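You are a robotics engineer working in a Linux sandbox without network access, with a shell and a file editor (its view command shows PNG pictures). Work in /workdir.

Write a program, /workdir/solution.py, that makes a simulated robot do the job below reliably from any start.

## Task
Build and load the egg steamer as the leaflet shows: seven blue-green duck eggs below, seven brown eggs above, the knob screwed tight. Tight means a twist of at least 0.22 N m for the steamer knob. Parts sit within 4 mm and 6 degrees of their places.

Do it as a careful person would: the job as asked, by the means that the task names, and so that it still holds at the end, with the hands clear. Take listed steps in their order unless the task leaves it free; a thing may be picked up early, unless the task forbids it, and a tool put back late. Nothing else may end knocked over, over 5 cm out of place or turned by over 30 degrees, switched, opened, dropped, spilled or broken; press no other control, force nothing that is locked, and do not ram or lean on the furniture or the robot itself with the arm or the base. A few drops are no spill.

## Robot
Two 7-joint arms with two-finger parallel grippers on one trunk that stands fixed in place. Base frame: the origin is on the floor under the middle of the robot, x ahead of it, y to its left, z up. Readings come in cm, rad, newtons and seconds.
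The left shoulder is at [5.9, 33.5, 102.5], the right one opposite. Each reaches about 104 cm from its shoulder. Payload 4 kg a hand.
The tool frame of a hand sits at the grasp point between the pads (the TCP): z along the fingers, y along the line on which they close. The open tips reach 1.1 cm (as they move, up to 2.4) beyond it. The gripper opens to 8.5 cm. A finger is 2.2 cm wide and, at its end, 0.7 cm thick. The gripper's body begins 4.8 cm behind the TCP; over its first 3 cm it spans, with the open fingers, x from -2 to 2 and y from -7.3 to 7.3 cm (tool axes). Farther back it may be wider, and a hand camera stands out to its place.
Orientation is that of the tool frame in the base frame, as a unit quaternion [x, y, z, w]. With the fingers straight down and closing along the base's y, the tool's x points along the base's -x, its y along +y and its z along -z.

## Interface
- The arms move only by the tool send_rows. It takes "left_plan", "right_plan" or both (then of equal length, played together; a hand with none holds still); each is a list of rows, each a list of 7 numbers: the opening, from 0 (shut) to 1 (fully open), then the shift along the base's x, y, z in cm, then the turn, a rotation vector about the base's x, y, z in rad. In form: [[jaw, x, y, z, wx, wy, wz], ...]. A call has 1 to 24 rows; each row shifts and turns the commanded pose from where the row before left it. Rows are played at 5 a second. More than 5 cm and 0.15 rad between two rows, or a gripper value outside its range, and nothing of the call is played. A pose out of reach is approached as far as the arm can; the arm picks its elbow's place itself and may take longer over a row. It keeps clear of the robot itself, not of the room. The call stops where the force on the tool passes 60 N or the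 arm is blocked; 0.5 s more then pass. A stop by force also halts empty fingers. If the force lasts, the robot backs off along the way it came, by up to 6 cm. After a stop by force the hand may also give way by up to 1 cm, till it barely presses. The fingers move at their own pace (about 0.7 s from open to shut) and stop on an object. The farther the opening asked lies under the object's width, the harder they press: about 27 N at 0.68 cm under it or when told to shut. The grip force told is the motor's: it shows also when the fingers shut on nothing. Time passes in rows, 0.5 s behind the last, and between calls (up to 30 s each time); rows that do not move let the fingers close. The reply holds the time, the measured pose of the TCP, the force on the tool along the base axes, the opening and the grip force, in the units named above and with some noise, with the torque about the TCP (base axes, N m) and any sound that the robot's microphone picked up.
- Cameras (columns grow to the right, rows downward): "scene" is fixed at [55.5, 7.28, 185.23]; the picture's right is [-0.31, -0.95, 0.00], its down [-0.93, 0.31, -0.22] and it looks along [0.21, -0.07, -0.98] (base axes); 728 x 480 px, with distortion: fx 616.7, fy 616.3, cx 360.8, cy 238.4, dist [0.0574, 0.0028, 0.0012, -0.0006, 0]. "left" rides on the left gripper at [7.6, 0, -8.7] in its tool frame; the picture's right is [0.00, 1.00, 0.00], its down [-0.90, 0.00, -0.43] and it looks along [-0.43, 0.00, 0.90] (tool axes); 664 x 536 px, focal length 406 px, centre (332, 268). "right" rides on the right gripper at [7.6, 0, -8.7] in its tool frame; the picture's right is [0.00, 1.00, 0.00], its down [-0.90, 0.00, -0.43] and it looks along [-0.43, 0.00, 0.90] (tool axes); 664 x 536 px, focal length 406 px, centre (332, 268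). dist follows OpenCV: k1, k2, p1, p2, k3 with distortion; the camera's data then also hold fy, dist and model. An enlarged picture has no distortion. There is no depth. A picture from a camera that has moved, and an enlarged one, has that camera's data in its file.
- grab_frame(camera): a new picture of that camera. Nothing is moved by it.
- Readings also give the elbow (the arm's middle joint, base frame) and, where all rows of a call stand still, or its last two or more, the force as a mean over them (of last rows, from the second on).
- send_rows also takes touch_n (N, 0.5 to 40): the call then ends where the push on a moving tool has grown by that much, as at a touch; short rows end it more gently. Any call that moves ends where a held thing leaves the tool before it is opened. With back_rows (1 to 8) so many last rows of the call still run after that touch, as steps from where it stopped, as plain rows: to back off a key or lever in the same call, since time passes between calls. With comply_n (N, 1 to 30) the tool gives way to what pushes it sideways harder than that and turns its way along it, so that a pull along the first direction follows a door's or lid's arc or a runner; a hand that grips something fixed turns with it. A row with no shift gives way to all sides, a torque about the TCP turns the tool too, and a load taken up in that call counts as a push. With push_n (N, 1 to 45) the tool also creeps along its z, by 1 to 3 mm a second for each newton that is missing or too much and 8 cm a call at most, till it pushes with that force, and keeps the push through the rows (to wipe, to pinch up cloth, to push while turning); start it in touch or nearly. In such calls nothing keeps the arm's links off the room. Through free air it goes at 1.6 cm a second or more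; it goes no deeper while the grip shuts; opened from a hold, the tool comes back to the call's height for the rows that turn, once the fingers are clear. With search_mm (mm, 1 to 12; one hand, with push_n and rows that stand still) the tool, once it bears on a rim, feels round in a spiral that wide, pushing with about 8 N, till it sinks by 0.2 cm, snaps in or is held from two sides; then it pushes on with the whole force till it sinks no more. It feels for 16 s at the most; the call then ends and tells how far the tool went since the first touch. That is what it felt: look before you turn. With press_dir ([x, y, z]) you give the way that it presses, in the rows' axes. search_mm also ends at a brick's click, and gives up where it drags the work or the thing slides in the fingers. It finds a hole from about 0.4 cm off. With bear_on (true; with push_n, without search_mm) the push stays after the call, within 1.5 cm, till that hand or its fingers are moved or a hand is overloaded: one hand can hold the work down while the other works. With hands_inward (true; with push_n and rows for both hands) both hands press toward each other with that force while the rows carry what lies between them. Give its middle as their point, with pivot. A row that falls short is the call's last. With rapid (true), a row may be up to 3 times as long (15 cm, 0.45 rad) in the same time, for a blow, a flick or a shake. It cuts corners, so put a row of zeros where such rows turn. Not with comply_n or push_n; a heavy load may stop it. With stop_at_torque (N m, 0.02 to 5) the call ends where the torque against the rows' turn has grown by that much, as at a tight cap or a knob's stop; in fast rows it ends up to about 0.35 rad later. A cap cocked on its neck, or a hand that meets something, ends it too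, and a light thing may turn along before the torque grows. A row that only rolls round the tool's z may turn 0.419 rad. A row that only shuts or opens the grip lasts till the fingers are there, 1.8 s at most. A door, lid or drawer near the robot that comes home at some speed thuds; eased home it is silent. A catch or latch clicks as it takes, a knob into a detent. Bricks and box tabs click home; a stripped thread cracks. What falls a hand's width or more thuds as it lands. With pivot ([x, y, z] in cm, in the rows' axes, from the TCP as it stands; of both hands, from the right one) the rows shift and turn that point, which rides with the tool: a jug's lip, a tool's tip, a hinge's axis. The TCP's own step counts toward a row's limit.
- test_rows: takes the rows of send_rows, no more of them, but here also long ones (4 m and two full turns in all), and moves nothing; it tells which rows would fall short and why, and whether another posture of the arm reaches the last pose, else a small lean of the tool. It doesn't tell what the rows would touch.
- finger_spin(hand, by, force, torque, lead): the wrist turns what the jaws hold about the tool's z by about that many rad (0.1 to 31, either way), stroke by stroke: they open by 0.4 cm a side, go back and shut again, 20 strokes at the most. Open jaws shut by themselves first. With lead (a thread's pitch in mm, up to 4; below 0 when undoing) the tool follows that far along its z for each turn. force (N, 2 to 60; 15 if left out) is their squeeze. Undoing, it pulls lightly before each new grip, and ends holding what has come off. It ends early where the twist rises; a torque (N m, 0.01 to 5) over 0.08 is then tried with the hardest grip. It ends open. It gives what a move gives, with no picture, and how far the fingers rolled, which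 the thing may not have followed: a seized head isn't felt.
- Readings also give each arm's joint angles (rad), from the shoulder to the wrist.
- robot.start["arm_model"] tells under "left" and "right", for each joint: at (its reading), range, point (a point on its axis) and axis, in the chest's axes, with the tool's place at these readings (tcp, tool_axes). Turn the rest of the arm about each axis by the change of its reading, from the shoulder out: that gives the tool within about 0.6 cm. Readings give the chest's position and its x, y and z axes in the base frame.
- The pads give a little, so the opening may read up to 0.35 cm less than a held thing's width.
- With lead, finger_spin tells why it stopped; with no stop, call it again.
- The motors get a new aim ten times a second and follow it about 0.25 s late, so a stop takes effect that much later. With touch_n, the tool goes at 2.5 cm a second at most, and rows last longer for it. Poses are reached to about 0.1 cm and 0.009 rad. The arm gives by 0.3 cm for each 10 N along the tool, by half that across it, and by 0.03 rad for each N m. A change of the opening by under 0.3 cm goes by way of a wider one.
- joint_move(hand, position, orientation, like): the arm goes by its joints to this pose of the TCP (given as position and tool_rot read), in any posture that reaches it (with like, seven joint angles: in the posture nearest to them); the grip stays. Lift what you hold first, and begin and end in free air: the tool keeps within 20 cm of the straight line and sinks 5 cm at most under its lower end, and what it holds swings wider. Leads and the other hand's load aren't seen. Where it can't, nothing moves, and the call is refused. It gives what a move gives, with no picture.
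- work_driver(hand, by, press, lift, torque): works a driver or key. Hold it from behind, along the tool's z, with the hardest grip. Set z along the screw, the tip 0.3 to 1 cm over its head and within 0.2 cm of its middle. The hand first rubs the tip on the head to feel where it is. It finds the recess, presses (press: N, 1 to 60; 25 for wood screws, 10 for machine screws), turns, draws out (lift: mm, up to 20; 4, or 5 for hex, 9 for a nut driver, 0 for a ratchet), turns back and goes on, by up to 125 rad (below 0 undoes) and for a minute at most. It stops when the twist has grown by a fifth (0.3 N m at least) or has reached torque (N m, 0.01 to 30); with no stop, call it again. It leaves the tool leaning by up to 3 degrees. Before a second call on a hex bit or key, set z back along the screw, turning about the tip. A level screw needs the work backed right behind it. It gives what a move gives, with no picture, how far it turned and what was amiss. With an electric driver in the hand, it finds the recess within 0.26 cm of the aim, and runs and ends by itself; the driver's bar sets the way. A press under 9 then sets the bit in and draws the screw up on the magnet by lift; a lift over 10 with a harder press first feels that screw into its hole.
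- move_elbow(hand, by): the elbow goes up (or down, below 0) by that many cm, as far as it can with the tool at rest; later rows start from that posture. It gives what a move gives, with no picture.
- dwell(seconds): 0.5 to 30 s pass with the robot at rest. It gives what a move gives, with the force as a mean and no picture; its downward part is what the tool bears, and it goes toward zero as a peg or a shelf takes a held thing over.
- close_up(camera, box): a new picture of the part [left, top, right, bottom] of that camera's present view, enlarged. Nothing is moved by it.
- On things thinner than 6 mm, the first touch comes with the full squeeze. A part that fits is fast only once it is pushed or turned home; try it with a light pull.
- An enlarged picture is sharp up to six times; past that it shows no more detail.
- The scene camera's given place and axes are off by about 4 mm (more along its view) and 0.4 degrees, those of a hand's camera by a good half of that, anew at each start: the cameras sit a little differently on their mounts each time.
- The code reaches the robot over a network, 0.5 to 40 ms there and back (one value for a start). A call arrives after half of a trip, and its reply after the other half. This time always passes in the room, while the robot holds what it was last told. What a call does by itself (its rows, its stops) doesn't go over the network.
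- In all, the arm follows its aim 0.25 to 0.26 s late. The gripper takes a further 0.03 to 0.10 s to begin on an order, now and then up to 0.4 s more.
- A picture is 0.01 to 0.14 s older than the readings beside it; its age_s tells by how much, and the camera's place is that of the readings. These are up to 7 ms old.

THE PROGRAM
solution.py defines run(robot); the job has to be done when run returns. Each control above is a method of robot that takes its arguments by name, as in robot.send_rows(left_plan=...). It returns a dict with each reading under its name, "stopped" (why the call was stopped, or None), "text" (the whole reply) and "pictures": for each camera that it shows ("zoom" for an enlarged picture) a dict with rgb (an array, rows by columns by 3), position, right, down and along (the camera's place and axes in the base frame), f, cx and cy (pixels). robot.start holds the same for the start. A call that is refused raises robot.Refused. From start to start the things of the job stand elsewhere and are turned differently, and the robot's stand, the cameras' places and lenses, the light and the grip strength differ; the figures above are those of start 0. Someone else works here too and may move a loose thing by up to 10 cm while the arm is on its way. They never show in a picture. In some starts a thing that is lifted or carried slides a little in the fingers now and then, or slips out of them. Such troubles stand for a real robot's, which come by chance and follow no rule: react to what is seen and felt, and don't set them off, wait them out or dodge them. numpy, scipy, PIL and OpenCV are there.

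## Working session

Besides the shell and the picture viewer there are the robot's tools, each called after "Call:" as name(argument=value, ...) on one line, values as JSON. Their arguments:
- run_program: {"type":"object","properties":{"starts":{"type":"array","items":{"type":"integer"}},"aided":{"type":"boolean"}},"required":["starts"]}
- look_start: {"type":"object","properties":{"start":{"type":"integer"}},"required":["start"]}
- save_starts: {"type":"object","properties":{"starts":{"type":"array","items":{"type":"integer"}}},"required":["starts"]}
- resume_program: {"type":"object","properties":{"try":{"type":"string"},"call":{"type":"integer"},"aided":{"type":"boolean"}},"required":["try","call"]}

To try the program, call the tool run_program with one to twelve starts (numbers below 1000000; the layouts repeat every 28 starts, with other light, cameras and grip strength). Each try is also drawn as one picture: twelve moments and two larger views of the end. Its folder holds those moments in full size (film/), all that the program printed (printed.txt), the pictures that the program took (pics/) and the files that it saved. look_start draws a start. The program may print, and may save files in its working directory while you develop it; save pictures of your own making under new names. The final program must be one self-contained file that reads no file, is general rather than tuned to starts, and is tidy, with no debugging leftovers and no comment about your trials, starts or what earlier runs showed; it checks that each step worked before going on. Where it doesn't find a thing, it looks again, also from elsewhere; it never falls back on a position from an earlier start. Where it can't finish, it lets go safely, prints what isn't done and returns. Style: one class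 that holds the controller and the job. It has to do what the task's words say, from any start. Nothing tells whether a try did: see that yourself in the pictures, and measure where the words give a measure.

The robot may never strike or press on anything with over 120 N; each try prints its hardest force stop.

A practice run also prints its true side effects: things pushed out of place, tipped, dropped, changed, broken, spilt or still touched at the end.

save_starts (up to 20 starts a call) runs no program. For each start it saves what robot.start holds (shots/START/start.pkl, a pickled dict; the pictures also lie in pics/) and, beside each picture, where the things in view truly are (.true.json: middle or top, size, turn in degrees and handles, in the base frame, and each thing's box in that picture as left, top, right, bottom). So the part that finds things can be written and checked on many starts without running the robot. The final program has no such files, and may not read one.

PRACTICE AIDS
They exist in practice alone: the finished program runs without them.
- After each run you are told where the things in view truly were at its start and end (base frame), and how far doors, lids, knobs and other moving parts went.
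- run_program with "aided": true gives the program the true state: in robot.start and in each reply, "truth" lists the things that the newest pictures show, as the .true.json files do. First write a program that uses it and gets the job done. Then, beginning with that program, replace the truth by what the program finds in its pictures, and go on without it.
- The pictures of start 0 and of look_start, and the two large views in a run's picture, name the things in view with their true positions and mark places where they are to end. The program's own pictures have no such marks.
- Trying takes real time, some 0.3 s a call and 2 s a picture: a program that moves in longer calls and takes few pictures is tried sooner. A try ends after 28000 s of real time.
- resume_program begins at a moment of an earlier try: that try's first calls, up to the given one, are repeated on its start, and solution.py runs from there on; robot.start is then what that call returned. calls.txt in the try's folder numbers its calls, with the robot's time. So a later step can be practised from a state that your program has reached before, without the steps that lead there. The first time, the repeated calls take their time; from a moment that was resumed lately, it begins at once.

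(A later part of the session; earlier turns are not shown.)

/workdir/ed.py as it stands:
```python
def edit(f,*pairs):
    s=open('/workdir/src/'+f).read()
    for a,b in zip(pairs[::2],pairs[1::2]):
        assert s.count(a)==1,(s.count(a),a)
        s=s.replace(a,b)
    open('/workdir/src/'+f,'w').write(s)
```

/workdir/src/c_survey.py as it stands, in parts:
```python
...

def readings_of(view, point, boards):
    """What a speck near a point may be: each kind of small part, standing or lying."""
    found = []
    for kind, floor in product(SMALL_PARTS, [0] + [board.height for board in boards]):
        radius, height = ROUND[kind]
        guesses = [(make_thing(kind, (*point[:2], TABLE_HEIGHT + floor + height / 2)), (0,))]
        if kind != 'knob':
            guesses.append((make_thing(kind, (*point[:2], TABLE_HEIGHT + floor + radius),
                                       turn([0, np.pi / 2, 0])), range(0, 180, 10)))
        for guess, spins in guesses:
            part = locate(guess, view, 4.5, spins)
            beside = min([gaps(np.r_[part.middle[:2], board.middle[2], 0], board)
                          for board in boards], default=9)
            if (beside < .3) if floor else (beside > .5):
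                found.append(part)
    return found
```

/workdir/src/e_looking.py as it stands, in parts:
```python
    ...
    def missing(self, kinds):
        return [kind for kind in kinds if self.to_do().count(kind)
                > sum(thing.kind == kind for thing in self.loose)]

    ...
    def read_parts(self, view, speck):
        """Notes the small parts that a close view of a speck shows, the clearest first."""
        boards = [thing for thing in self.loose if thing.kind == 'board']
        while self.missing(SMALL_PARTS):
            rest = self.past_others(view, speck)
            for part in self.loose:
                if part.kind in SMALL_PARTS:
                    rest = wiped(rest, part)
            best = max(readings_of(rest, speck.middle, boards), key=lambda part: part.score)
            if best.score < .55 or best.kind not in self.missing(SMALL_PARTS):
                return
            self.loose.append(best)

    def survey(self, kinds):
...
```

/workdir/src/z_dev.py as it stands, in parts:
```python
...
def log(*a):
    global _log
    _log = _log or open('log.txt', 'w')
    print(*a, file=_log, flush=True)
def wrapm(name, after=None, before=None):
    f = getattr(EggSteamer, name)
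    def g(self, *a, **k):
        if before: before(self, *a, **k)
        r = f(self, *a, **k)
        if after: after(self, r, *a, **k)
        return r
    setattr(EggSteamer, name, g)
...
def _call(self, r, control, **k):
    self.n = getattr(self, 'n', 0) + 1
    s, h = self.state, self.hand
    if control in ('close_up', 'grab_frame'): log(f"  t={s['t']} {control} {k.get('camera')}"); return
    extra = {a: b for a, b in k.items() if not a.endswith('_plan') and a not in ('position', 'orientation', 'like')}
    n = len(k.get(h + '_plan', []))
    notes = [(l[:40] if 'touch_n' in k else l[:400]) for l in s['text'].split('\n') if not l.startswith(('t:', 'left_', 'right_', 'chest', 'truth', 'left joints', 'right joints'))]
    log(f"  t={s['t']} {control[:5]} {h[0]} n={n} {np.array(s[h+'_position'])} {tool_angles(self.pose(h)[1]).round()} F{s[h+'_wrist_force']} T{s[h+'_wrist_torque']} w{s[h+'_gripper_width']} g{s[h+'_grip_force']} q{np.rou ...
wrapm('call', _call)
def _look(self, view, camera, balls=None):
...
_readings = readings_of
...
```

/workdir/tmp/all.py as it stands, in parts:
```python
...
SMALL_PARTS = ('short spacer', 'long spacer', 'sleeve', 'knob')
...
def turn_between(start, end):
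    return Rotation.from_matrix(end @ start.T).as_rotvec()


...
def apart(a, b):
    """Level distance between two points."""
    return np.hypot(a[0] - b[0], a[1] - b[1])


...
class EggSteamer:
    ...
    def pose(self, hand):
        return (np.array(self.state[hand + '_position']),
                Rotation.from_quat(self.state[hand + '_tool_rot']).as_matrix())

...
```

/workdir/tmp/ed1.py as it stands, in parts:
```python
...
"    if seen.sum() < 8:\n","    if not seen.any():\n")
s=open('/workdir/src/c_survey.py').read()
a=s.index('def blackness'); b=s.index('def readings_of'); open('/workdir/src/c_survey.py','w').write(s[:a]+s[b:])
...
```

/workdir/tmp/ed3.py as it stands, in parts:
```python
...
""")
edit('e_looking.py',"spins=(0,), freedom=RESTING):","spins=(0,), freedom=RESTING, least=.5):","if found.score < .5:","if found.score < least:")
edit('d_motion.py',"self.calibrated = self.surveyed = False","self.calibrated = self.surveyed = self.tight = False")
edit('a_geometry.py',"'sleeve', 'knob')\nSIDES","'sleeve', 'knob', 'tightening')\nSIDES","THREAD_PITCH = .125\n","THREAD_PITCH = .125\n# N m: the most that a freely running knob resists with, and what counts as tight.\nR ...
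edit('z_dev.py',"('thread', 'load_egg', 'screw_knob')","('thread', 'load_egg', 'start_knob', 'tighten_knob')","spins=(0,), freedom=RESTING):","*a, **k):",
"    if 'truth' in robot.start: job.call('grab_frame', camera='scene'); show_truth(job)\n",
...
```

```bash
cd /workdir && cat > tmp/e.py <<'E'
from ed import edit
edit('e_looking.py',
'''            best = max(readings_of(rest, speck.middle, boards), key=lambda part: part.score)
            if best.score < .55 or best.kind not in self.missing(SMALL_PARTS):
                return
            self.loose.append(best)
''',
'''            parts = [part for part in readings_of(rest, speck.middle, self.missing(SMALL_PARTS), boards)
                     if part.score > (.5 if apart(part.middle, speck.middle) < 2.4 else .7)]
            if not parts:
                return
            self.loose.append(max(parts, key=lambda part: part.score))
''')
edit('c_survey.py', "def readings_of(view, point, boards):", "def readings_of(view, point, kinds, boards):",
"product(SMALL_PARTS, [0]", "product(kinds, [0]",
"each kind of small part, standing", "each of these kinds of part, standing")
edit('z_dev.py', "def readings_of(view, point, boards):\n    r = _readings(view, point, boards)", "def readings_of(view, point, kinds, boards):\n    r = _readings(view, point, kinds, boards)",
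"    if control in ('close_up', 'grab_frame'):", """    if control == 'dwell' and k['seconds'] == .5:
        d = np.linalg.norm(self.pose(h)[0] - self._p[0]), np.degrees(np.linalg.norm(turn_between(self.pose(h)[1], self._p[1])))
        if d[0] > .03 or d[1] > .08: log(f'  settled {d[0]:.2f} cm {d[1]:.2f} deg')
        return
    if control in ('close_up', 'grab_frame'):""",
"wrapm('call', _call)", "wrapm('call', _call, lambda self, *a, **k: setattr(self, '_p', self.pose(self.hand)))")
E
./py tmp/e.py; ./mk
```

```text
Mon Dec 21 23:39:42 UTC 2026
```

Call:
run_program(starts=[56,57,58,59,61,62,63,67], aided=true)

```text
start 56: the program ran to its end; ended at 1134 s after 626 calls; force stops 0; side effects: none; picture: runs/018_start56/film.png
truly, at the start (base frame, cm): steamer foot middle [85.1, 2.9, 83.1], turned -99.0 degrees; short spacer middle [64.8, 8.6, 75.9], turned -87.0 degrees; duck egg middle [63.1, 38.2, 77.8], turned 7.0 degrees; duck egg middle [62.9, 32.0, 77.8], turned -11.0 degrees; duck egg middle [62.7, 25.8, 77.8], turned 7.0 degrees; duck egg middle [62.5, 19.6, 77.8], turned 22.0 degrees; duck egg middle [68.6, 34.9, 77.9], turned 5.0 degrees; duck egg middle [68.4, 28.7, 77.8], turned 178.0 degrees; duck egg middle [68.2, 22.5, 77.9], turned -8.0 degrees; egg plate middle [87.5, 29.3, 75.0], turned 8.0 degrees; long spacer middle [70.0, -10.2, 76.7], turned 82.0 degrees; hen egg middle [63.0, -20.5, 77.4], turned 86.0 degrees; hen egg middle [62.5, -26.7, 77.5], turned -47.0 degrees; hen egg middle [62.1, -32.9, 77.5], turned 39.0 degrees; hen egg middle [61.7, -39.1, 77.4], turned -151.0 degrees; hen egg middle [68.3, -24.0, 77.5], turned 16.0 degrees
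truly, at the end (base frame, cm): steamer foot middle [85.1, 3.0, 83.1], turned -99.0 degrees; short spacer middle [85.2, 3.0, 75.9], turned -101.0 degrees; duck egg middle [85.2, 9.8, 78.7], turned -83.0 degrees; duck egg middle [91.7, 1.3, 78.7], turned -108.0 degrees; duck egg middle [87.9, -3.2, 78.7], turned -51.0 degrees; duck egg middle [90.5, 7.0, 78.8], turned 48.0 degrees; duck egg middle [82.0, -3.1, 78.7], turned 12.0 degrees; duck egg middle [78.4, 1.5, 78.7], turned 76.0 degrees; duck egg middle [79.9, 7.3, 78.8], turned -19.0 degrees; egg plate middle [85.1, 2.9, 78.0], turned -78.0 degrees; long spacer middle [85.2, 2.9, 81.7], turned 37.0 degrees; hen egg middle [88.0, -3.1, 85.8], turned -96.0 degrees; hen egg middle [90.5, 7.2, 85.8], turned -13.0 degrees; hen egg middle [91.7, 1.4, 85.8], turned 77.0 degrees; hen egg middle [82.1, -3.1, 85.8], turned -94.0 degrees; hen egg middle [78.5, 1.6, 85.8], turned -59.0 degrees
Setback: the plate does not reach its seat.
Setback: the right hand did not get where it was sent.
The steamer is built.

start 57: the program ran to its end; ended at 1076 s after 592 calls; force stops 0; side effects: none; picture: runs/018_start57/film.png
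truly, at the start (base frame, cm): steamer foot middle [75.8, 3.0, 83.1], turned -89.0 degrees; short spacer middle [71.8, 19.9, 75.1], turned 1.0 degrees; duck egg middle [58.1, 38.6, 77.8], turned 9.0 degrees; duck egg middle [58.1, 32.4, 77.8], turned -9.0 degrees; duck egg middle [58.2, 26.2, 77.8], turned 9.0 degrees; duck egg middle [58.3, 20.0, 77.8], turned 24.0 degrees; duck egg middle [63.7, 35.6, 77.9], turned 7.0 degrees; duck egg middle [63.8, 29.4, 77.8], turned -180.0 degrees; duck egg middle [63.8, 23.2, 77.9], turned -6.0 degrees; egg plate middle [81.1, 41.5, 75.0], turned 110.0 degrees; long spacer middle [54.7, 8.2, 76.7], turned 16.0 degrees; hen egg middle [55.8, -12.5, 77.4], turned 90.0 degrees; hen egg middle [55.8, -18.7, 77.5], turned -43.0 degrees; hen egg middle [55.9, -24.9, 77.5], turned 43.0 degrees; hen egg middle [55.9, -31.1, 77.4], turned -146.0 degrees; hen egg middle [61.4, -15.5, 77.5], turned 20.0 degrees
truly, at the end (base frame, cm): steamer foot middle [75.5, 3.0, 83.1], turned -89.0 degrees; short spacer middle [75.6, 3.0, 75.9], turned 43.0 degrees; duck egg middle [75.5, 9.8, 78.7], turned -61.0 degrees; duck egg middle [82.1, 1.5, 78.7], turned -105.0 degrees; duck egg middle [78.4, -3.2, 78.7], turned -129.0 degrees; duck egg middle [80.8, 7.2, 78.7], turned 28.0 degrees; duck egg middle [72.5, -3.1, 78.8], turned -26.0 degrees; duck egg middle [68.8, 1.5, 78.7], turned 88.0 degrees; duck egg middle [70.2, 7.3, 78.7], turned -35.0 degrees; egg plate middle [75.5, 3.0, 78.0], turned 25.0 degrees; long spacer middle [75.6, 3.0, 81.7], turned -62.0 degrees; hen egg middle [82.1, 1.2, 85.8], turned 25.0 degrees; hen egg middle [81.1, 7.0, 85.8], turned 59.0 degrees; hen egg middle [75.8, 9.8, 85.8], turned 49.0 degrees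; hen egg middle [78.3, -3.3, 85.8], turned 122.0 degrees; hen egg middle [72.4, -3.0, 85.8], turned 8.0 degrees
Setback: the right hand did not get where it was sent.
The steamer is built.

start 58: the program ran to its end; ended at 1104 s after 609 calls; force stops 0; side effects: none; picture: runs/018_start58/film.png
truly, at the start (base frame, cm): steamer foot middle [82.8, 5.4, 83.1], turned -84.0 degrees; short spacer middle [57.5, 29.0, 75.1], turned -120.0 degrees; duck egg middle [63.1, 40.8, 77.8], turned 9.0 degrees; duck egg middle [63.1, 34.6, 77.8], turned -9.0 degrees; duck egg middle [63.1, 28.4, 77.8], turned 9.0 degrees; duck egg middle [63.1, 22.2, 77.8], turned 24.0 degrees; duck egg middle [68.7, 37.7, 77.9], turned 6.0 degrees; duck egg middle [68.7, 31.5, 77.8], turned 180.0 degrees; duck egg middle [68.7, 25.3, 77.9], turned -6.0 degrees; egg plate middle [84.7, 32.2, 75.0], turned -98.0 degrees; long spacer middle [68.0, 13.5, 76.7], turned -178.0 degrees; hen egg middle [64.5, -14.4, 77.4], turned 101.0 degrees; hen egg middle [65.8, -20.5, 77.5], turned -31.0 degrees; hen egg middle [67.0, -26.6, 77.5], turned 55.0 degrees; hen egg middle [68.3, -32.6, 77.4], turned -135.0 degrees; hen egg middle [70.6, -16.3, 77.5], turned 31.0 degrees
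truly, at the end (base frame, cm): steamer foot middle [82.7, 5.4, 83.1], turned -84.0 degrees; short spacer middle [82.8, 5.4, 75.9], turned -35.0 degrees; duck egg middle [82.5, 12.2, 78.7], turned 102.0 degrees; duck egg middle [89.4, 4.1, 78.7], turned -45.0 degrees; duck egg middle [85.8, -0.6, 78.7], turned -45.0 degrees; duck egg middle [87.9, 9.8, 78.7], turned 172.0 degrees; duck egg middle [80.0, -0.7, 78.7], turned -111.0 degrees; duck egg middle [76.2, 3.7, 78.7], turned 162.0 degrees; duck egg middle [77.3, 9.5, 78.7], turned -176.0 degrees; egg plate middle [82.7, 5.4, 78.0], turned 130.0 degrees; long spacer middle [82.8, 5.4, 81.7], turned 46.0 degrees; hen egg middle [85.8, -0.6, 85.8], turned -48.0 degrees; hen egg middle [89.4, 4.1, 85.9], turned -80.0 degrees; hen egg middle [87.9, 9.9, 85.8], turned 31.0 degrees; hen egg middle [79.9, -0.7, 85.8], turned -111.0 degrees; hen egg middle [82.5, 12.3, 85.8], turned 112.0 degrees
Setback: the plate is not properly in the fingers.
The steamer is built.

start 59: the program ran to its end; ended at 1048 s after 582 calls; force stops 0; side effects: none; picture: runs/018_start59/film.png
truly, at the start (base frame, cm): steamer foot middle [82.6, 1.5, 83.1], turned -180.0 degrees; short spacer middle [55.0, -11.0, 75.1], turned 19.0 degrees; duck egg middle [58.5, 37.1, 77.8], turned 17.0 degrees; duck egg middle [59.4, 30.9, 77.8], turned -1.0 degrees; duck egg middle [60.3, 24.8, 77.8], turned 17.0 degrees; duck egg middle [61.1, 18.7, 77.8], turned 32.0 degrees; duck egg middle [64.5, 34.8, 77.9], turned 15.0 degrees; duck egg middle [65.4, 28.7, 77.8], turned -172.0 degrees; duck egg middle [66.2, 22.5, 77.9], turned 2.0 degrees; egg plate middle [82.9, 29.7, 75.0], turned -175.0 degrees; long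 spacer middle [59.0, -5.0, 77.5], turned 178.0 degrees; hen egg middle [56.1, -17.4, 77.4], turned 90.0 degrees; hen egg middle [56.2, -23.6, 77.5], turned -42.0 degrees; hen egg middle [56.3, -29.8, 77.5], turned 44.0 degrees; hen egg middle [56.4, -36.0, 77.4], turned -146.0 degrees; hen egg middle [61.8, -20.4, 77.5], turned 20.0 degrees
truly, at the end (base frame, cm): steamer foot middle [82.6, 1.6, 83.1], turned -180.0 degrees; duck egg middle [82.8, 8.4, 78.7], turned 107.0 degrees; duck egg middle [89.1, -0.1, 78.7], turned 21.0 degrees; duck egg middle [85.3, -4.6, 78.7], turned -32.0 degrees; duck egg middle [88.0, 5.6, 78.7], turned 25.0 degrees; duck egg middle [79.4, -4.4, 78.7], turned -118.0 degrees; duck egg middle [75.9, 0.3, 78.8], turned -57.0 degrees; duck egg middle [77.4, 6.0, 78.7], turned 171.0 degrees; egg plate middle [82.6, 1.6, 78.0], turned 127.0 degrees; long spacer middle [82.6, 1.6, 81.7], turned 87.0 degrees; hen egg middle [85.3, -4.6, 85.8], turned -19.0 degrees; hen egg middle [89.1, -0.1, 85.8], turned 14.0 degrees; hen egg middle [82.8, 8.4, 85.8], turned 89.0 degrees; hen egg middle [79.4, -4.4, 85.8], turned 60.0 degrees; hen egg middle [88.0, 5.7, 85.9], turned -158.0 degrees; hen egg middle [75.9, 0.4, 85.8], turned -127.0 degrees
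The steamer is built.

start 61: the program ran to its end; ended at 1041 s after 585 calls; force stops 0; side effects: none; picture: runs/018_start61/film.png
truly, at the start (base frame, cm): steamer foot middle [80.5, 6.0, 83.1], turned 89.0 degrees; short spacer middle [66.8, 1.0, 75.1], turned -50.0 degrees; duck egg middle [59.8, 44.7, 77.8], turned 3.0 degrees; duck egg middle [59.2, 38.5, 77.8], turned -14.0 degrees; duck egg middle [58.6, 32.3, 77.8], turned 4.0 degrees; duck egg middle [58.1, 26.2, 77.8], turned 19.0 degrees; duck egg middle [65.1, 41.1, 77.9], turned 1.0 degrees; duck egg middle [64.5, 34.9, 77.8], turned 175.0 degrees; duck egg middle [63.9, 28.7, 77.9], turned -12.0 degrees; egg plate middle [82.9, 36.3, 75.0], turned 96.0 degrees; long spacer middle [60.9, 9.8, 77.5], turned -31.0 degrees; hen egg middle [61.6, -12.1, 77.4], turned 85.0 degrees; hen egg middle [61.2, -18.3, 77.5], turned -47.0 degrees; hen egg middle [60.7, -24.5, 77.5], turned 39.0 degrees; hen egg middle [60.3, -30.7, 77.4], turned -151.0 degrees; hen egg middle [67.0, -15.6, 77.5], turned 15.0 degrees
truly, at the end (base frame, cm): steamer foot middle [80.5, 6.0, 83.1], turned 89.0 degrees; short spacer middle [80.6, 5.9, 75.9], turned 14.0 degrees; duck egg middle [85.8, 10.3, 78.7], turned -157.0 degrees; duck egg middle [83.6, -0.1, 78.7], turned -74.0 degrees; duck egg middle [87.2, 4.6, 78.7], turned -65.0 degrees; duck egg middle [80.3, 12.8, 78.7], turned -61.0 degrees; duck egg middle [75.1, 10.1, 78.7], turned -46.0 degrees; duck egg middle [73.9, 4.3, 78.7], turned -24.0 degrees; duck egg middle [77.7, -0.2, 78.7], turned -69.0 degrees; egg plate middle [80.5, 5.9, 78.0], turned 27.0 degrees; long spacer middle [80.6, 5.9, 81.7], turned 173.0 degrees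; hen egg middle [83.6, 0.0, 85.8], turned -75.0 degrees; hen egg middle [85.7, 10.4, 85.8], turned 13.0 degrees; hen egg middle [87.2, 4.6, 85.9], turned 44.0 degrees; hen egg middle [77.7, -0.2, 85.8], turned 154.0 degrees; hen egg middle [73.9, 4.4, 85.8], turned -140.0 degrees
Setback: the rod is not where it was expected.
The steamer is built.

start 62: the program ran to its end; ended at 1234 s after 675 calls; force stops 0; side effects: none; picture: runs/018_start62/film.png
truly, at the start (base frame, cm): steamer foot middle [80.0, 5.0, 83.1], turned -90.0 degrees; short spacer middle [63.0, -4.4, 75.9], turned 81.0 degrees; duck egg middle [60.9, 40.1, 77.8], turned 9.0 degrees; duck egg middle [60.9, 33.9, 77.8], turned -9.0 degrees; duck egg middle [60.9, 27.7, 77.8], turned 9.0 degrees; duck egg middle [60.9, 21.5, 77.8], turned 24.0 degrees; duck egg middle [66.5, 37.0, 77.9], turned 7.0 degrees; duck egg middle [66.5, 30.8, 77.8], turned -180.0 degrees; duck egg middle [66.5, 24.6, 77.9], turned -6.0 degrees; egg plate middle [85.8, 35.6, 75.0], turned 27.0 degrees; long spacer middle [67.0, 3.9, 76.7], turned 110.0 degrees; hen egg middle [63.3, -16.3, 77.4], turned 88.0 degrees; hen egg middle [63.1, -22.5, 77.5], turned -44.0 degrees; hen egg middle [63.0, -28.7, 77.5], turned 42.0 degrees; hen egg middle [62.8, -34.9, 77.4], turned -148.0 degrees; hen egg middle [68.8, -19.5, 77.5], turned 18.0 degrees
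truly, at the end (base frame, cm): steamer foot middle [80.1, 4.9, 83.1], turned -90.0 degrees; short spacer middle [80.1, 4.9, 75.9], turned 79.0 degrees; duck egg middle [80.0, 11.7, 78.7], turned 98.0 degrees; duck egg middle [86.7, 3.4, 78.7], turned -80.0 degrees; duck egg middle [83.0, -1.2, 78.7], turned 133.0 degrees; duck egg middle [85.4, 9.1, 78.7], turned -44.0 degrees; duck egg middle [77.1, -1.2, 78.7], turned -34.0 degrees; duck egg middle [73.4, 3.4, 78.7], turned -143.0 degrees; duck egg middle [74.7, 9.2, 78.8], turned -135.0 degrees; egg plate middle [80.0, 4.9, 78.0], turned -77.0 degrees; long spacer middle [80.1, 4.9, 81.7], turned 12.0 degrees; hen egg middle [83.0, -1.1, 85.8], turned -69.0 degrees; hen egg middle [85.3, 9.2, 85.8], turned 104.0 degrees; hen egg middle [86.7, 3.5, 85.8], turned 90.0 degrees; hen egg middle [77.1, -1.2, 85.8], turned -80.0 degrees; hen egg middle [73.4, 3.4, 85.8], turned 107.0 degrees
Setback: the short spacer is not where it was expected.
Setback: the short spacer does not reach its seat.
Setback: the plate does not reach its seat.
Setback: the right hand did not get where it was sent.
The steamer is built.

start 63: the program ran to its end; ended at 1107 s after 602 calls; force stops 0; side effects: none; picture: runs/018_start63/film.png
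truly, at the start (base frame, cm): steamer foot middle [75.0, -3.9, 83.1], turned -88.0 degrees; short spacer middle [60.6, 7.2, 75.1], turned 148.0 degrees; duck egg middle [57.4, 32.1, 77.8], turned 7.0 degrees; duck egg middle [57.2, 25.9, 77.8], turned -11.0 degrees; duck egg middle [57.0, 19.7, 77.8], turned 7.0 degrees; duck egg middle [56.8, 13.5, 77.8], turned 22.0 degrees; duck egg middle [62.9, 28.8, 77.9], turned 4.0 degrees; duck egg middle [62.7, 22.6, 77.8], turned 178.0 degrees; duck egg middle [62.5, 16.4, 77.9], turned -8.0 degrees; egg plate middle [82.5, 24.9, 75.0], turned 23.0 degrees; long spacer middle [59.8, 2.4, 77.5], turned -24.0 degrees; hen egg middle [64.0, -25.5, 77.4], turned 90.0 degrees; hen egg middle [64.0, -31.7, 77.5], turned -43.0 degrees; hen egg middle [64.0, -37.9, 77.5], turned 43.0 degrees; hen egg middle [64.0, -44.1, 77.4], turned -147.0 degrees; hen egg middle [69.6, -28.6, 77.5], turned 20.0 degrees
truly, at the end (base frame, cm): steamer foot middle [75.0, -3.8, 83.1], turned -89.0 degrees; short spacer middle [75.1, -3.8, 75.9], turned 137.0 degrees; duck egg middle [75.7, 2.9, 78.7], turned 81.0 degrees; duck egg middle [77.3, -10.2, 78.7], turned -108.0 degrees; duck egg middle [81.4, -6.0, 78.7], turned 32.0 degrees; duck egg middle [80.7, -0.2, 78.7], turned 57.0 degrees; duck egg middle [71.4, -9.5, 78.7], turned -147.0 degrees; duck egg middle [68.3, -4.6, 78.7], turned -136.0 degrees; duck egg middle [70.2, 1.0, 78.7], turned 19.0 degrees; egg plate middle [75.0, -3.8, 78.0], turned -83.0 degrees; long spacer middle [75.1, -3.8, 81.7], turned -137.0 degrees; hen egg middle [81.5, -6.1, 85.8], turned -70.0 degrees; hen egg middle [80.9, -0.2, 85.8], turned 127.0 degrees; hen egg middle [75.9, 2.9, 85.8], turned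 112.0 degrees; hen egg middle [77.3, -10.2, 85.8], turned -69.0 degrees; hen egg middle [70.3, 1.0, 85.8], turned 127.0 degrees
Setback: the plate is not properly in the fingers.
The steamer is built.

start 67: the program ran to its end; ended at 475 s after 241 calls; force stops 0; side effects: none; picture: runs/018_start67/film.png
truly, at the start (base frame, cm): steamer foot middle [76.7, 0.6, 83.1], turned -177.0 degrees; short spacer middle [62.5, 6.8, 74.9], turned -89.0 degrees; duck egg middle [61.8, 39.8, 77.8], turned 8.0 degrees; duck egg middle [61.7, 33.6, 77.8], turned -10.0 degrees; duck egg middle [61.6, 27.4, 77.8], turned 8.0 degrees; duck egg middle [61.5, 21.2, 77.8], turned 23.0 degrees; duck egg middle [67.3, 36.6, 77.9], turned 6.0 degrees; duck egg middle [67.2, 30.4, 77.8], turned 179.0 degrees; duck egg middle [67.1, 24.2, 77.9], turned -7.0 degrees; egg plate middle [87.2, 28.7, 75.0], turned 6.0 degrees; long spacer middle [63.1, -4.8, 76.7], turned 17.0 degrees; hen egg middle [56.7, -19.8, 77.4], turned 94.0 degrees; hen egg middle [57.2, -26.0, 77.5], turned -38.0 degrees; hen egg middle [57.7, -32.2, 77.5], turned 48.0 degrees; hen egg middle [58.2, -38.3, 77.4], turned -142.0 degrees; hen egg middle [62.5, -22.4, 77.5], turned 24.0 degrees
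truly, at the end (base frame, cm): steamer foot middle [76.7, 0.6, 83.1], turned -177.0 degrees; short spacer middle [62.5, 6.8, 74.9], turned -89.0 degrees; duck egg middle [61.8, 39.8, 77.8], turned 8.0 degrees; duck egg middle [61.7, 33.6, 77.8], turned -10.0 degrees; duck egg middle [61.6, 27.4, 77.8], turned 8.0 degrees; duck egg middle [61.5, 21.2, 77.8], turned 23.0 degrees; duck egg middle [67.3, 36.6, 77.9], turned 6.0 degrees; duck egg middle [67.2, 30.4, 77.8], turned 179.0 degrees; duck egg middle [67.1, 24.2, 77.9], turned -7.0 degrees; egg plate middle [87.2, 28.7, 75.0], turned 6.0 degrees; long spacer middle [63.1, -4.8, 76.7], turned 17.0 degrees; hen egg middle [56.7, -19.8, 77.4], turned 94.0 degrees; hen egg middle [57.2, -26.0, 77.5], turned -38.0 degrees; hen egg middle [57.7, -32.2, 77.5], turned 48.0 degrees; hen egg middle [58.2, -38.3, 77.4], turned -142.0 degrees; hen egg middle [62.5, -22.4, 77.5], turned 24.0 degrees
Setback: the left hand did not get where it was sent.
Setback: the left hand did not get where it was sent.
Setback: the left hand did not get where it was sent.
Setback: the left hand did not get where it was sent.
Not done: short spacer, plate, duck egg, duck egg, duck egg, duck egg, duck egg, duck egg, duck egg, long spacer, plate, hen egg, hen egg, hen egg, hen egg, hen egg, hen egg, hen egg, sleeve, knob, tightening
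```

```bash
cd /workdir; cat > tr <<'E'
#!/bin/bash
# tr run before after : log lines round each trouble
grep -v "^    S \|^    T \|close_up\|^survey" /workdir/runs/$1/log.txt | sed "s/send_ //; s/'stopped in row \([0-9]*\)[^]]\{0,22\}\([^]]*\)/STOP \1 \2/; s/ g[0-9.]* / /; s/  */ /g; s/[{}']//g" | grep -B${2:-8} -A${3:-0} "^TROUBLE" | cut -c1-${4:-230}
E
chmod +x tr; for s in 56 57 62; do echo "=== $s"; ./tr 018_start$s 7; done; grep -c settled runs/018*/log.txt; grep -h settled runs/018*/log.txt | sort -k2 | tail -8
```

```text
=== 56
 find rod score 0.57 at [85.24 2.96 83.13] d [ 0.14 -0.01 0. ] turn [ 0. 0. -0.]
 t=464.1 r n=10 [84.48 2.51 95.78] [24. 52. 0.] F[0.3, 0.9, -2.0] T[-0.01, 0.02, 0.01] w2.41 q[ 0.6 0.9 0.3 1.1 -0.7 0.3 0.6] 
 t=465.6 r n=10 [84.42 2.54 95.3 ] [24. 52. 0.] F[0.7, -0.5, -0.3] T[0.0, 0.02, -0.02] w2.41 q[ 0.6 0.9 0.3 1.1 -0.8 0.3 0.6] touch_n: 2.5 [STOP 5 ce]
 t=469.2 r n=3 [84.26 2.55 93.67] [24. 52. 0.] F[-0.4, 0.4, -0.3] T[-0.02, 0.0, -0.01] w2.41 q[ 0.5 0.9 0.2 1.1 -0.8 0.2 0.6] push_n: 4, search_mm: 3, press_dir: [0, 0, -1] [the right tool went since the first touch: [-0.05, 0.03,
 t=470.4 r n=10 [84.2 2.52 93.32] [24. 52. 0.] F[0.6, 0.7, -3.5] T[0.0, -0.05, -0.03] w2.41 q[ 0.5 0.9 0.2 1.1 -0.8 0.2 0.7] touch_n: 7, comply_n: 1.2 [STOP 3 ce]
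 t=473.4 r n=10 [84.23 2.52 88.15] [24. 52. 0.] F[0.0, 0.2, -2.2] T[-0.02, 0.03, 0.01] w2.41 q[ 0.5 1. 0.1 1.2 -0.8 0.1 0.7] touch_n: 7, comply_n: 1.2 
 t=474.5 r n=12 [84.23 2.52 88.1 ] [24. 52. 0.] F[-1.0, -0.8, -1.5] T[-0.04, 0.03, 0.01] w2.41 q[ 0.5 1. 0.1 1.2 -0.8 0.1 0.7] touch_n: 3 [STOP 3 ce]
TROUBLE RuntimeError: the plate does not reach its seat last fit rod [85.24 2.96 83.13] 0.57 [do_job, do_step, thread]
--
 hold knob [-0.58 0. 1.52] score 0.93 -> d [ 0.13 0.02 -0.22] turn [-0.04 0.33 -0.04]
 view 81
 find rod score 0.79 at [85.2 2.95 83.12] d [ 0.02 0.01 -0. ] turn [-0. 0. -0.]
 t=843.0 r n=6 [84.8 2.51 95.14] [44. 44. 0.] F[0.0, 0.5, 0.5] T[-0.01, -0.01, -0.04] w3.47 q[ 0.6 1.2 1.1 0.8 1.5 -1.1 -2.1] 
 t=844.7 r n=10 [84.73 2.51 94.39] [45. 45. 0.] F[0.7, 1.5, 0.5] T[-0.03, -0.05, 0.03] w3.47 q[ 0.6 1.2 1.2 0.8 1.5 -1.1 -2.1] touch_n: 2.5 [STOP 6 ce]
 t=861.9 r n=3 [84.72 2.53 94.37] [41. 44. 1.] F[-5.7, 2.6, 2.0] T[0.06, -0.03, 0.05] w3.47 q[ 0.7 1.2 1.2 0.8 1.5 -1.1 -2.1] push_n: 4, search_mm: 3, press_dir: [0, 0, -1] [the right tool went since the first touch: [0.0, 0.02, -
 t=863.9 r n=9 [84.6 2.85 94.36] [ 6. 44. 1.] F[-2.4, 1.6, 1.6] T[0.07, 0.17, 0.05] w3.47 q[ 0.9 1.4 1.7 0.9 1.6 -1. -3.1] stop_at_torque: 0.13 [right hand out of reach, approached as far as the arm can: row 6 (row 6: joint 7 at i
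TROUBLE RuntimeError: the right hand did not get where it was sent last fit rod [85.2 2.95 83.12] 0.79 [do_job, do_step, start_knob, move]
=== 57
 view 74
 find knob score 0.79 at [75.66 2.87 93.13] d [-0.09 -0. -0. ] turn [-0. 0. -0.]
 t=764.6 r n=15 [75.21 2.67 94.06] [28. 50. -0.] F[-0.2, 0.4, -0.1] T[0.01, -0.03, -0.01] w4.96 q[ 1.1 1.1 1.3 1.5 1.3 -0.8 -2. ] touch_n: 4 
 t=765.6 r n=1 [75.21 2.69 94.06] [27. 50. -0.] F[0.7, 0.2, -0.6] T[-0.01, 0.02, 0.03] w4.41 q[ 1.1 1.1 1.3 1.5 1.3 -0.8 -2. ] 
 t=768.1 r n=10 [75.64 2.48 94. ] [82. 50. 0.] F[0.6, -0.4, -0.3] T[0.05, 0.03, -0.01] w4.41 q[ 0.5 1.2 1.1 0.8 1.3 -1.6 -1.5] 
 t=769.1 r n=1 [75.69 2.39 94.07] [82. 50. 0.] F[3.4, 0.8, -0.1] T[-0.02, -0.06, -0.01] w3.54 q[ 0.5 1.2 1.1 0.8 1.3 -1.6 -1.5] 
 t=772.6 r n=17 [75.16 2.98 94.05] [-1. 50. 0.] F[3.0, 0.6, 0.4] T[-0.05, 0.07, 0.03] w3.54 q[ 1.2 1.4 1.7 1.3 1.7 -0.8 -3.1] stop_at_torque: 0.13 [right hand out of reach, approached as far as the arm can: row 12 (row 12: joint 7
TROUBLE RuntimeError: the right hand did not get where it was sent last fit knob [75.66 2.87 93.13] 0.79 [do_job, do_step, tighten_knob, turn_to, move]
=== 62
 view 13
 speck [67.25 3.5 77.15] [(long spacer, 0.0, 76.8, 0.7), (long spacer, 90.0, 74.9, 0.19)]
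STEP short spacer 0 t=94.5 wall=175 call=56
 t=101.3 r n=5 [58.23 -8.16 80.98] [39. 52. -0.] F[-0.4, -0.1, -0.4] T[0.02, -0.02, 0.01] w3.5 q[-0.2 1. -0.7 2.2 -0.1 -0.7 0.8] 
 grasp short spacer right cost -1.62 jaw 3.5 hold [-0.34 0. 1.98] tilt 52 of 61
 settled 0.03 cm 0.00 deg
 view 14
TROUBLE RuntimeError: the short spacer is not where it was expected last fit short spacer [63.86 -4.92 75.9 ] 0.13 [do_job, do_step, thread, take_part, pick, find]
--
 t=165.0 r n=10 [78.79 4.27 93.65] [28. 52. -0.] F[-0.8, 0.2, -1.3] T[0.01, -0.01, 0.03] w1.88 q[ 0.9 1. 0.9 1.4 -1.7 0.5 1.2] touch_n: 2.5 
 t=166.1 r n=22 [78.8 4.27 93.58] [27. 53. -0.] F[-1.2, 0.1, -0.3] T[0.01, 0.03, 0.0] w1.88 q[ 0.9 1. 0.9 1.4 -1.7 0.5 1.2] touch_n: 7, comply_n: 1.2 [STOP 3 ce]
 t=167.2 r n=23 [78.79 4.26 93.57] [28. 53. -0.] F[-1.0, -0.3, 0.8] T[0.02, 0.04, -0.01] w1.88 q[ 0.9 1. 0.9 1.4 -1.8 0.5 1.3] touch_n: 7, comply_n: 1.2 [STOP 3 ce]
 t=168.3 r n=23 [78.77 4.25 93.56] [27. 53. 0.] F[0.4, 0.2, 0.2] T[-0.01, 0.0, -0.02] w1.88 q[ 0.9 1. 0.8 1.4 -1.8 0.5 1.3] touch_n: 7, comply_n: 1.2 [STOP 3 ce]
 t=169.4 r n=23 [78.76 4.25 93.55] [27. 54. 0.] F[-0.2, -0.1, 0.0] T[0.03, 0.01, 0.02] w1.88 q[ 0.9 1. 0.8 1.4 -1.8 0.5 1.3] touch_n: 7, comply_n: 1.2 [STOP 3 ce]
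 t=170.5 r n=23 [78.73 4.25 93.42] [27. 54. 1.] F[-0.2, 0.2, -0.3] T[-0.01, 0.02, 0.01] w1.88 q[ 0.9 1. 0.8 1.4 -1.9 0.5 1.4] touch_n: 7, comply_n: 1.2 [STOP 3 ce]
 t=174.6 r n=24 [78.75 4.3 91.22] [27. 54. 0.] F[0.3, 0.9, -1.2] T[0.02, -0.01, 0.0] w1.88 q[ 0.9 1. 0.8 1.4 -2. 0.5 1.5] touch_n: 3 [STOP 18 c]
TROUBLE RuntimeError: the short spacer does not reach its seat last fit rod [79.98 5.09 83.12] 0.72 [do_job, do_step, thread]
--
 t=298.1 l n=10 [78.85 5.52 93.68] [-21. 52. -0.] F[0.0, -2.1, -1.0] T[-0.03, -0.01, -0.02] w2.41 q[ 0.3 0.8 -0.1 1.5 -0.5 -0. 0.5] touch_n: 2.5 
 t=299.2 l n=20 [78.88 5.53 93.58] [-21. 52. -1.] F[-0.9, -1.0, 0.6] T[-0.03, 0.02, -0.02] w2.41 q[ 0.3 0.8 -0.1 1.5 -0.4 -0. 0.5] touch_n: 7, comply_n: 1.2 [STOP 3 e ]
 t=300.3 l n=20 [78.86 5.54 93.57] [-20. 53. -1.] F[-0.2, -1.2, 1.2] T[-0.03, 0.0, 0.01] w2.41 q[ 0.3 0.8 -0.1 1.5 -0.4 -0.1 0.5] touch_n: 7, comply_n: 1.2 [STOP 3 e ]
 t=301.4 l n=20 [78.84 5.54 93.56] [-21. 53. -1.] F[0.6, -0.5, 0.4] T[-0.03, 0.01, -0.01] w2.41 q[ 0.3 0.8 -0.1 1.5 -0.4 -0.1 0.5] touch_n: 7, comply_n: 1.2 [STOP 3 e ]
 t=302.5 l n=20 [78.8 5.52 93.56] [-21. 54. -1.] F[-0.2, 0.6, 1.0] T[-0.02, 0.01, 0.01] w2.41 q[ 0.3 0.8 -0.1 1.5 -0.4 -0.1 0.5] touch_n: 7, comply_n: 1.2 [STOP 3 e ]
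 t=303.6 l n=20 [78.79 5.53 93.55] [-20. 54. -1.] F[0.5, 0.4, 0.9] T[-0.02, -0.01, 0.02] w2.41 q[ 0.3 0.8 -0.1 1.5 -0.4 -0.1 0.5] touch_n: 7, comply_n: 1.2 [STOP 3 e ]
 t=305.0 l n=24 [78.79 5.53 93.55] [-21. 55. -1.] F[0.0, -0.7, 0.4] T[-0.03, 0.0, 0.01] w2.41 q[ 0.3 0.8 -0.1 1.5 -0.4 -0.1 0.5] touch_n: 3 [STOP 4 e ]
TROUBLE RuntimeError: the plate does not reach its seat last fit rod [79.96 5. 83.12] 0.68 [do_job, do_step, thread]
--
 hold knob [-0.66 0. 1.52] score 0.88 -> d [ 0.15 -0.07 -0.13] turn [0. 0.21 0. ]
 view 93
 find rod score 0.62 at [79.96 5.05 83.12] d [-0.02 -0.01 -0. ] turn [-0. -0. 0.]
 t=959.5 r n=6 [79.74 4.56 95.37] [63. 45. -0.] F[-0.3, -0.1, -0.2] T[-0.02, 0.0, 0.0] w3.54 q[ 0.6 1.1 1. 0.8 1.5 -1.2 -1.8] 
 t=961.1 r n=10 [79.7 4.49 94.41] [63. 45. -0.] F[-0.7, 0.3, -0.6] T[0.02, 0.01, -0.04] w3.54 q[ 0.6 1.1 1. 0.8 1.5 -1.2 -1.8] touch_n: 2.5 [STOP 6 ce]
 t=978.3 r n=3 [79.72 4.53 94.39] [62. 45. -0.] F[-6.8, -1.1, 3.6] T[-0.06, 0.1, 0.05] w3.53 q[ 0.6 1.1 0.9 0.8 1.6 -1.2 -1.8] push_n: 4, search_mm: 3, press_dir: [0, 0, -1] [the right tool went since the first touch: [0.03, 0.04,
 t=980.8 r n=12 [79.48 4.96 94.36] [ 5. 44. 0.] F[-5.7, -0.6, 3.3] T[0.16, 0.13, -0.01] w3.53 q[ 1.1 1.3 1.6 1. 1.7 -1. -3.1] stop_at_torque: 0.13 [right hand out of reach, approached as far as the arm can: row 9 (row 9: joint 7 a
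TROUBLE RuntimeError: the right hand did not get where it was sent last fit rod [79.96 5.05 83.12] 0.62 [do_job, do_step, start_knob, move]
runs/018_start56/log.txt:62
runs/018_start57/log.txt:58
runs/018_start58/log.txt:67
runs/018_start59/log.txt:59
runs/018_start61/log.txt:66
runs/018_start62/log.txt:73
runs/018_start63/log.txt:66
runs/018_start67/log.txt:42
  settled 0.10 cm 0.16 deg
  settled 0.10 cm 0.16 deg
  settled 0.11 cm 0.00 deg
  settled 0.11 cm 0.00 deg
  settled 0.11 cm 0.00 deg
  settled 0.11 cm 0.15 deg
  settled 0.14 cm 0.11 deg
  settled 0.14 cm 0.20 deg
```

```bash
cd /workdir && for s in 58 61 63; do echo "=== $s"; ./tr 018_start$s 7 5; done; ./tr 018_start67 4 0 | head -12
```

```text
=== 58
 settled 0.08 cm 0.16 deg
 view 17
 find plate score 0.96 at [84.69 32.17 75. ] d [ 0. 0.01 -0. ] turn [0. 0.01 0. ]
 t=144.9 l n=15 [83.74 32.86 76.81] [-37. 52. -0.] F[-0.9, -0.2, 0.8] T[-0.02, -0.02, -0.02] w4.18 q[-0.6 1.3 -0.7 1.2 -0.5 0.3 1.6] touch_n: 4 
 t=146.5 l n=1 [83.84 32.77 76.81] [-37. 52. -0.] F[-1.0, 0.3, -0.4] T[-0.02, 0.0, 0.01] w2.48 q[-0.6 1.3 -0.7 1.2 -0.5 0.3 1.6] 
 t=148.1 l n=5 [83.9 32.79 79.85] [-37. 52. -0.] F[-0.3, 0.6, -2.3] T[0.04, 0.02, 0.0] w2.44 q[-0.6 1.2 -0.7 1.2 -0.5 0.3 1.6] 
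 t=151.1 l n=11 [73.42 18.88 93.16] [-27. 52. -0.] F[-0.3, -2.8, 1.3] T[0.22, 0.05, 0.18] w1.77 q[-0.4 0.8 -0.8 1.8 -0.7 -0.2 1.3] [STOP 8 thing left the tool; the commanded pose is now the measured one]
TROUBLE RuntimeError: the plate is not properly in the fingers last fit plate [84.69 32.17 75. ] 0.96 [do_job, do_step, thread, start_on_rod, go_to_best, travel, move, check_hold]
 t=152.4 l n=1 [73.56 19.39 92.92] [-27. 52. -0.] F[0.3, 0.4, 0.8] T[0.02, -0.01, 0.02] w2.55 q[-0.4 0.8 -0.8 1.8 -0.7 -0.2 1.3] 
 t=154.2 l n=6 [70.73 20.84 95.45] [-27. 52. -0.] F[-0.6, 0.1, 0.3] T[-0.02, -0.01, 0.01] w2.55 q[-0.5 0.7 -0.8 1.8 -0.7 -0.1 1.3] 
 t=157.7 l n=13 [38.02 43.64 97.81] [-0. -0. 0.] F[0.5, 0.9, -1.2] T[0.01, 0.0, 0.02] w2.55 q[-0. 0.2 0.4 1.9 -0.1 1.1 0.4] 
 view 18
 t=167.3 r n=16 [56.48 0.61 84.15] [34. 65. 0.] F[-0.6, 0.7, -0.9] T[0.03, 0.03, 0.01] w3.25 q[ 0.3 0.9 -0.4 2.2 -0.1 -1.1 0.3] 
=== 61
 t=707.1 r n=15 [65.2 9.04 76.55] [24. 45. -0.] F[-0.2, 1.0, -0.2] T[-0.03, 0.04, -0.04] w5.14 q[ 1.3 1.3 1.1 1.6 1. -0.6 -1.9] touch_n: 4 
 t=708.0 r n=1 [65.19 9.04 76.55] [24. 45. -0.] F[-1.3, 0.3, 0.0] T[-0.02, 0.05, 0.02] w3.55 q[ 1.3 1.3 1.1 1.6 1. -0.6 -1.9] 
 t=709.5 r n=5 [65.16 9.01 79.55] [24. 45. -0.] F[0.5, -0.6, 1.1] T[0.01, 0.0, 0.02] w3.55 q[ 1.3 1.2 1.1 1.6 1.1 -0.6 -2. ] 
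 t=712.7 r n=10 [76.66 -1.51 95.87] [63. 46. -0.] F[0.5, -0.8, 0.6] T[-0.01, 0.02, 0.01] w3.55 q[ 0.6 1.1 1.2 1.1 1.4 -1.4 -1.6] 
 view 72
 hold knob [-0.51 0. 1.47] score 0.83 -> d [ 0.06 0.03 -0.22] turn [0.02 0.25 0.02]
 view 73
TROUBLE RuntimeError: the rod is not where it was expected last fit rod [80.89 5.24 83.12] 0.31 [do_job, do_step, start_knob, start_on_rod, find]
 t=717.0 r n=6 [ 76.7 -1.61 100.03] [63. 46. -0.] F[-0.4, -0.6, 0.3] T[0.01, 0.04, 0.01] w3.55 q[ 0.6 1.1 1.2 1. 1.4 -1.4 -1.7] 
 t=720.3 r n=11 [65.14 8.97 79.66] [24. 45. 0.] F[-0.1, 0.8, -0.9] T[0.01, 0.02, 0.01] w3.55 q[ 1.3 1.3 1.2 1.6 1.1 -0.6 -2. ] 
 t=723.4 r n=13 [65.2 9.07 76.61] [24. 45. 0.] F[-1.2, -0.1, -0.7] T[-0.01, 0.0, 0.0] w3.55 q[ 1.3 1.3 1.2 1.6 1. -0.6 -2. ] touch_n: 3 
 t=724.3 r n=1 [65.2 9.07 76.61] [24. 45. 0.] F[0.3, 1.1, -0.3] T[0.02, 0.04, -0.02] w4.47 q[ 1.3 1.3 1.2 1.6 1. -0.6 -2. ] 
 t=726.1 r n=6 [61.33 7.38 82.27] [24. 45. 0.] F[-0.7, -0.4, -0.7] T[0.0, 0.01, -0.02] w4.47 q[ 1.4 1.2 1.2 1.8 1.1 -0.7 -1.9] 
=== 63
 settled 0.05 cm 0.19 deg
 view 45
 find plate score 0.94 at [ 91.45 -30.53 75. ] d [-0.01 0.01 0. ] turn [ 0. -0.01 -0.17]
 t=482.2 r n=15 [ 90.38 -30.61 76.79] [ 2. 52. -0.] F[0.5, -0.3, 0.5] T[0.03, -0.03, 0.01] w4.14 q[-0.1 1.2 -0.2 1.2 -0.5 -0.2 0.7] touch_n: 4 
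 t=483.8 r n=1 [ 90.33 -30.6 76.94] [ 2. 52. 0.] F[0.2, -0.3, 1.6] T[0.06, -0.01, -0.12] w2.54 q[-0.1 1.2 -0.2 1.2 -0.5 -0.2 0.7] 
 t=485.4 r n=5 [ 90.29 -30.64 79.79] [ 2. 52. 0.] F[-0.2, -0.5, -1.1] T[0.03, 0.0, -0.04] w2.54 q[-0.1 1.1 -0.2 1.2 -0.6 -0.2 0.7] 
 t=488.6 r n=13 [ 72.47 -18.68 89.54] [14. 53. -0.] F[-0.2, 2.9, 1.1] T[-0.16, 0.15, -0.17] w2.05 q[-0.1 0.7 -0.4 1.9 -0.4 -0.4 0.6] [STOP 8 d thing left the tool; the commanded pose is now the measured one]
TROUBLE RuntimeError: the plate is not properly in the fingers last fit plate [ 91.45 -30.53 75. ] 0.94 [do_job, do_step, thread, start_on_rod, go_to_best, travel, move, check_hold]
 t=489.5 r n=1 [ 72.54 -19.09 89.34] [14. 52. -0.] F[-0.4, 0.2, -1.1] T[-0.01, -0.02, 0.04] w2.81 q[-0.1 0.8 -0.4 1.9 -0.4 -0.4 0.6] 
 t=491.2 r n=6 [ 69.42 -19.87 91.82] [14. 52. -0.] F[-0.4, 0.2, 0.1] T[-0.01, -0.01, 0.01] w2.81 q[-0.2 0.7 -0.5 2. -0.4 -0.4 0.6] 
 t=494.9 r n=13 [ 38.04 -43.38 97.76] [-0. -0. 0.] F[0.2, -0.5, -0.8] T[-0.01, -0.02, 0.01] w2.81 q[ 0.1 0.2 0.5 1.9 -0.1 1.1 0.4] 
 settled 0.02 cm 0.11 deg
 view 46
 t=131.3 l n=3 [89.4 41.27 84.7 ] [ 5. 65. 0.] F[-0.9, 0.2, 0.8] T[0.0, 0.0, -0.01] w8.5 q[-0.4 1.2 -0.6 1.4 2.8 0.6 -2.3] 
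 view 19
 speck [99.25 42. 77.15] [(short spacer, 0.0, 75.1, 0.18), (short spacer, 90.0, 74.9, 0.16)]
 t=137.7 l n=13 [68.53 41.24 84.53] [-16. 65. 2.] F[0.2, 0.0, 0.4] T[0.01, -0.03, 0.0] w8.5 q[-1.1 1.4 -1.1 2. 3.1 0.6 -1.8] [the left upper arm leant on something, up to 35 N, hardest press of base, trunk or arm so far: 33 N, sto
TROUBLE RuntimeError: the left hand did not get where it was sent last fit short spacer [102.48 45.21 75.74] 0.2 [do_job, do_step, survey, find_small_parts, view_of, face, go_to_best, travel, move]
--
 settled 0.08 cm 0.00 deg
 view 31
 speck [99.25 40. 77.15] [(short spacer, 90.0, 74.9, 0.41), (short spacer, 0.0, 75.1, 0.14)]
 t=255.6 l n=13 [68.38 40.25 84.41] [-17. 65. 1.] F[-0.4, -0.6, 0.2] T[0.02, 0.0, 0.0] w8.5 q[-1.1 1.4 -1.2 2. 3. 0.5 -1.7] [the left upper arm leant on something, up to 37 N, hardest press of base, trunk or arm so far: 58 N, stop
TROUBLE RuntimeError: the left hand did not get where it was sent last fit short spacer [101.95 44.46 75.74] 0.13 [do_job, do_step, survey, find_small_parts, view_of, face, go_to_best, travel, move]
--
```

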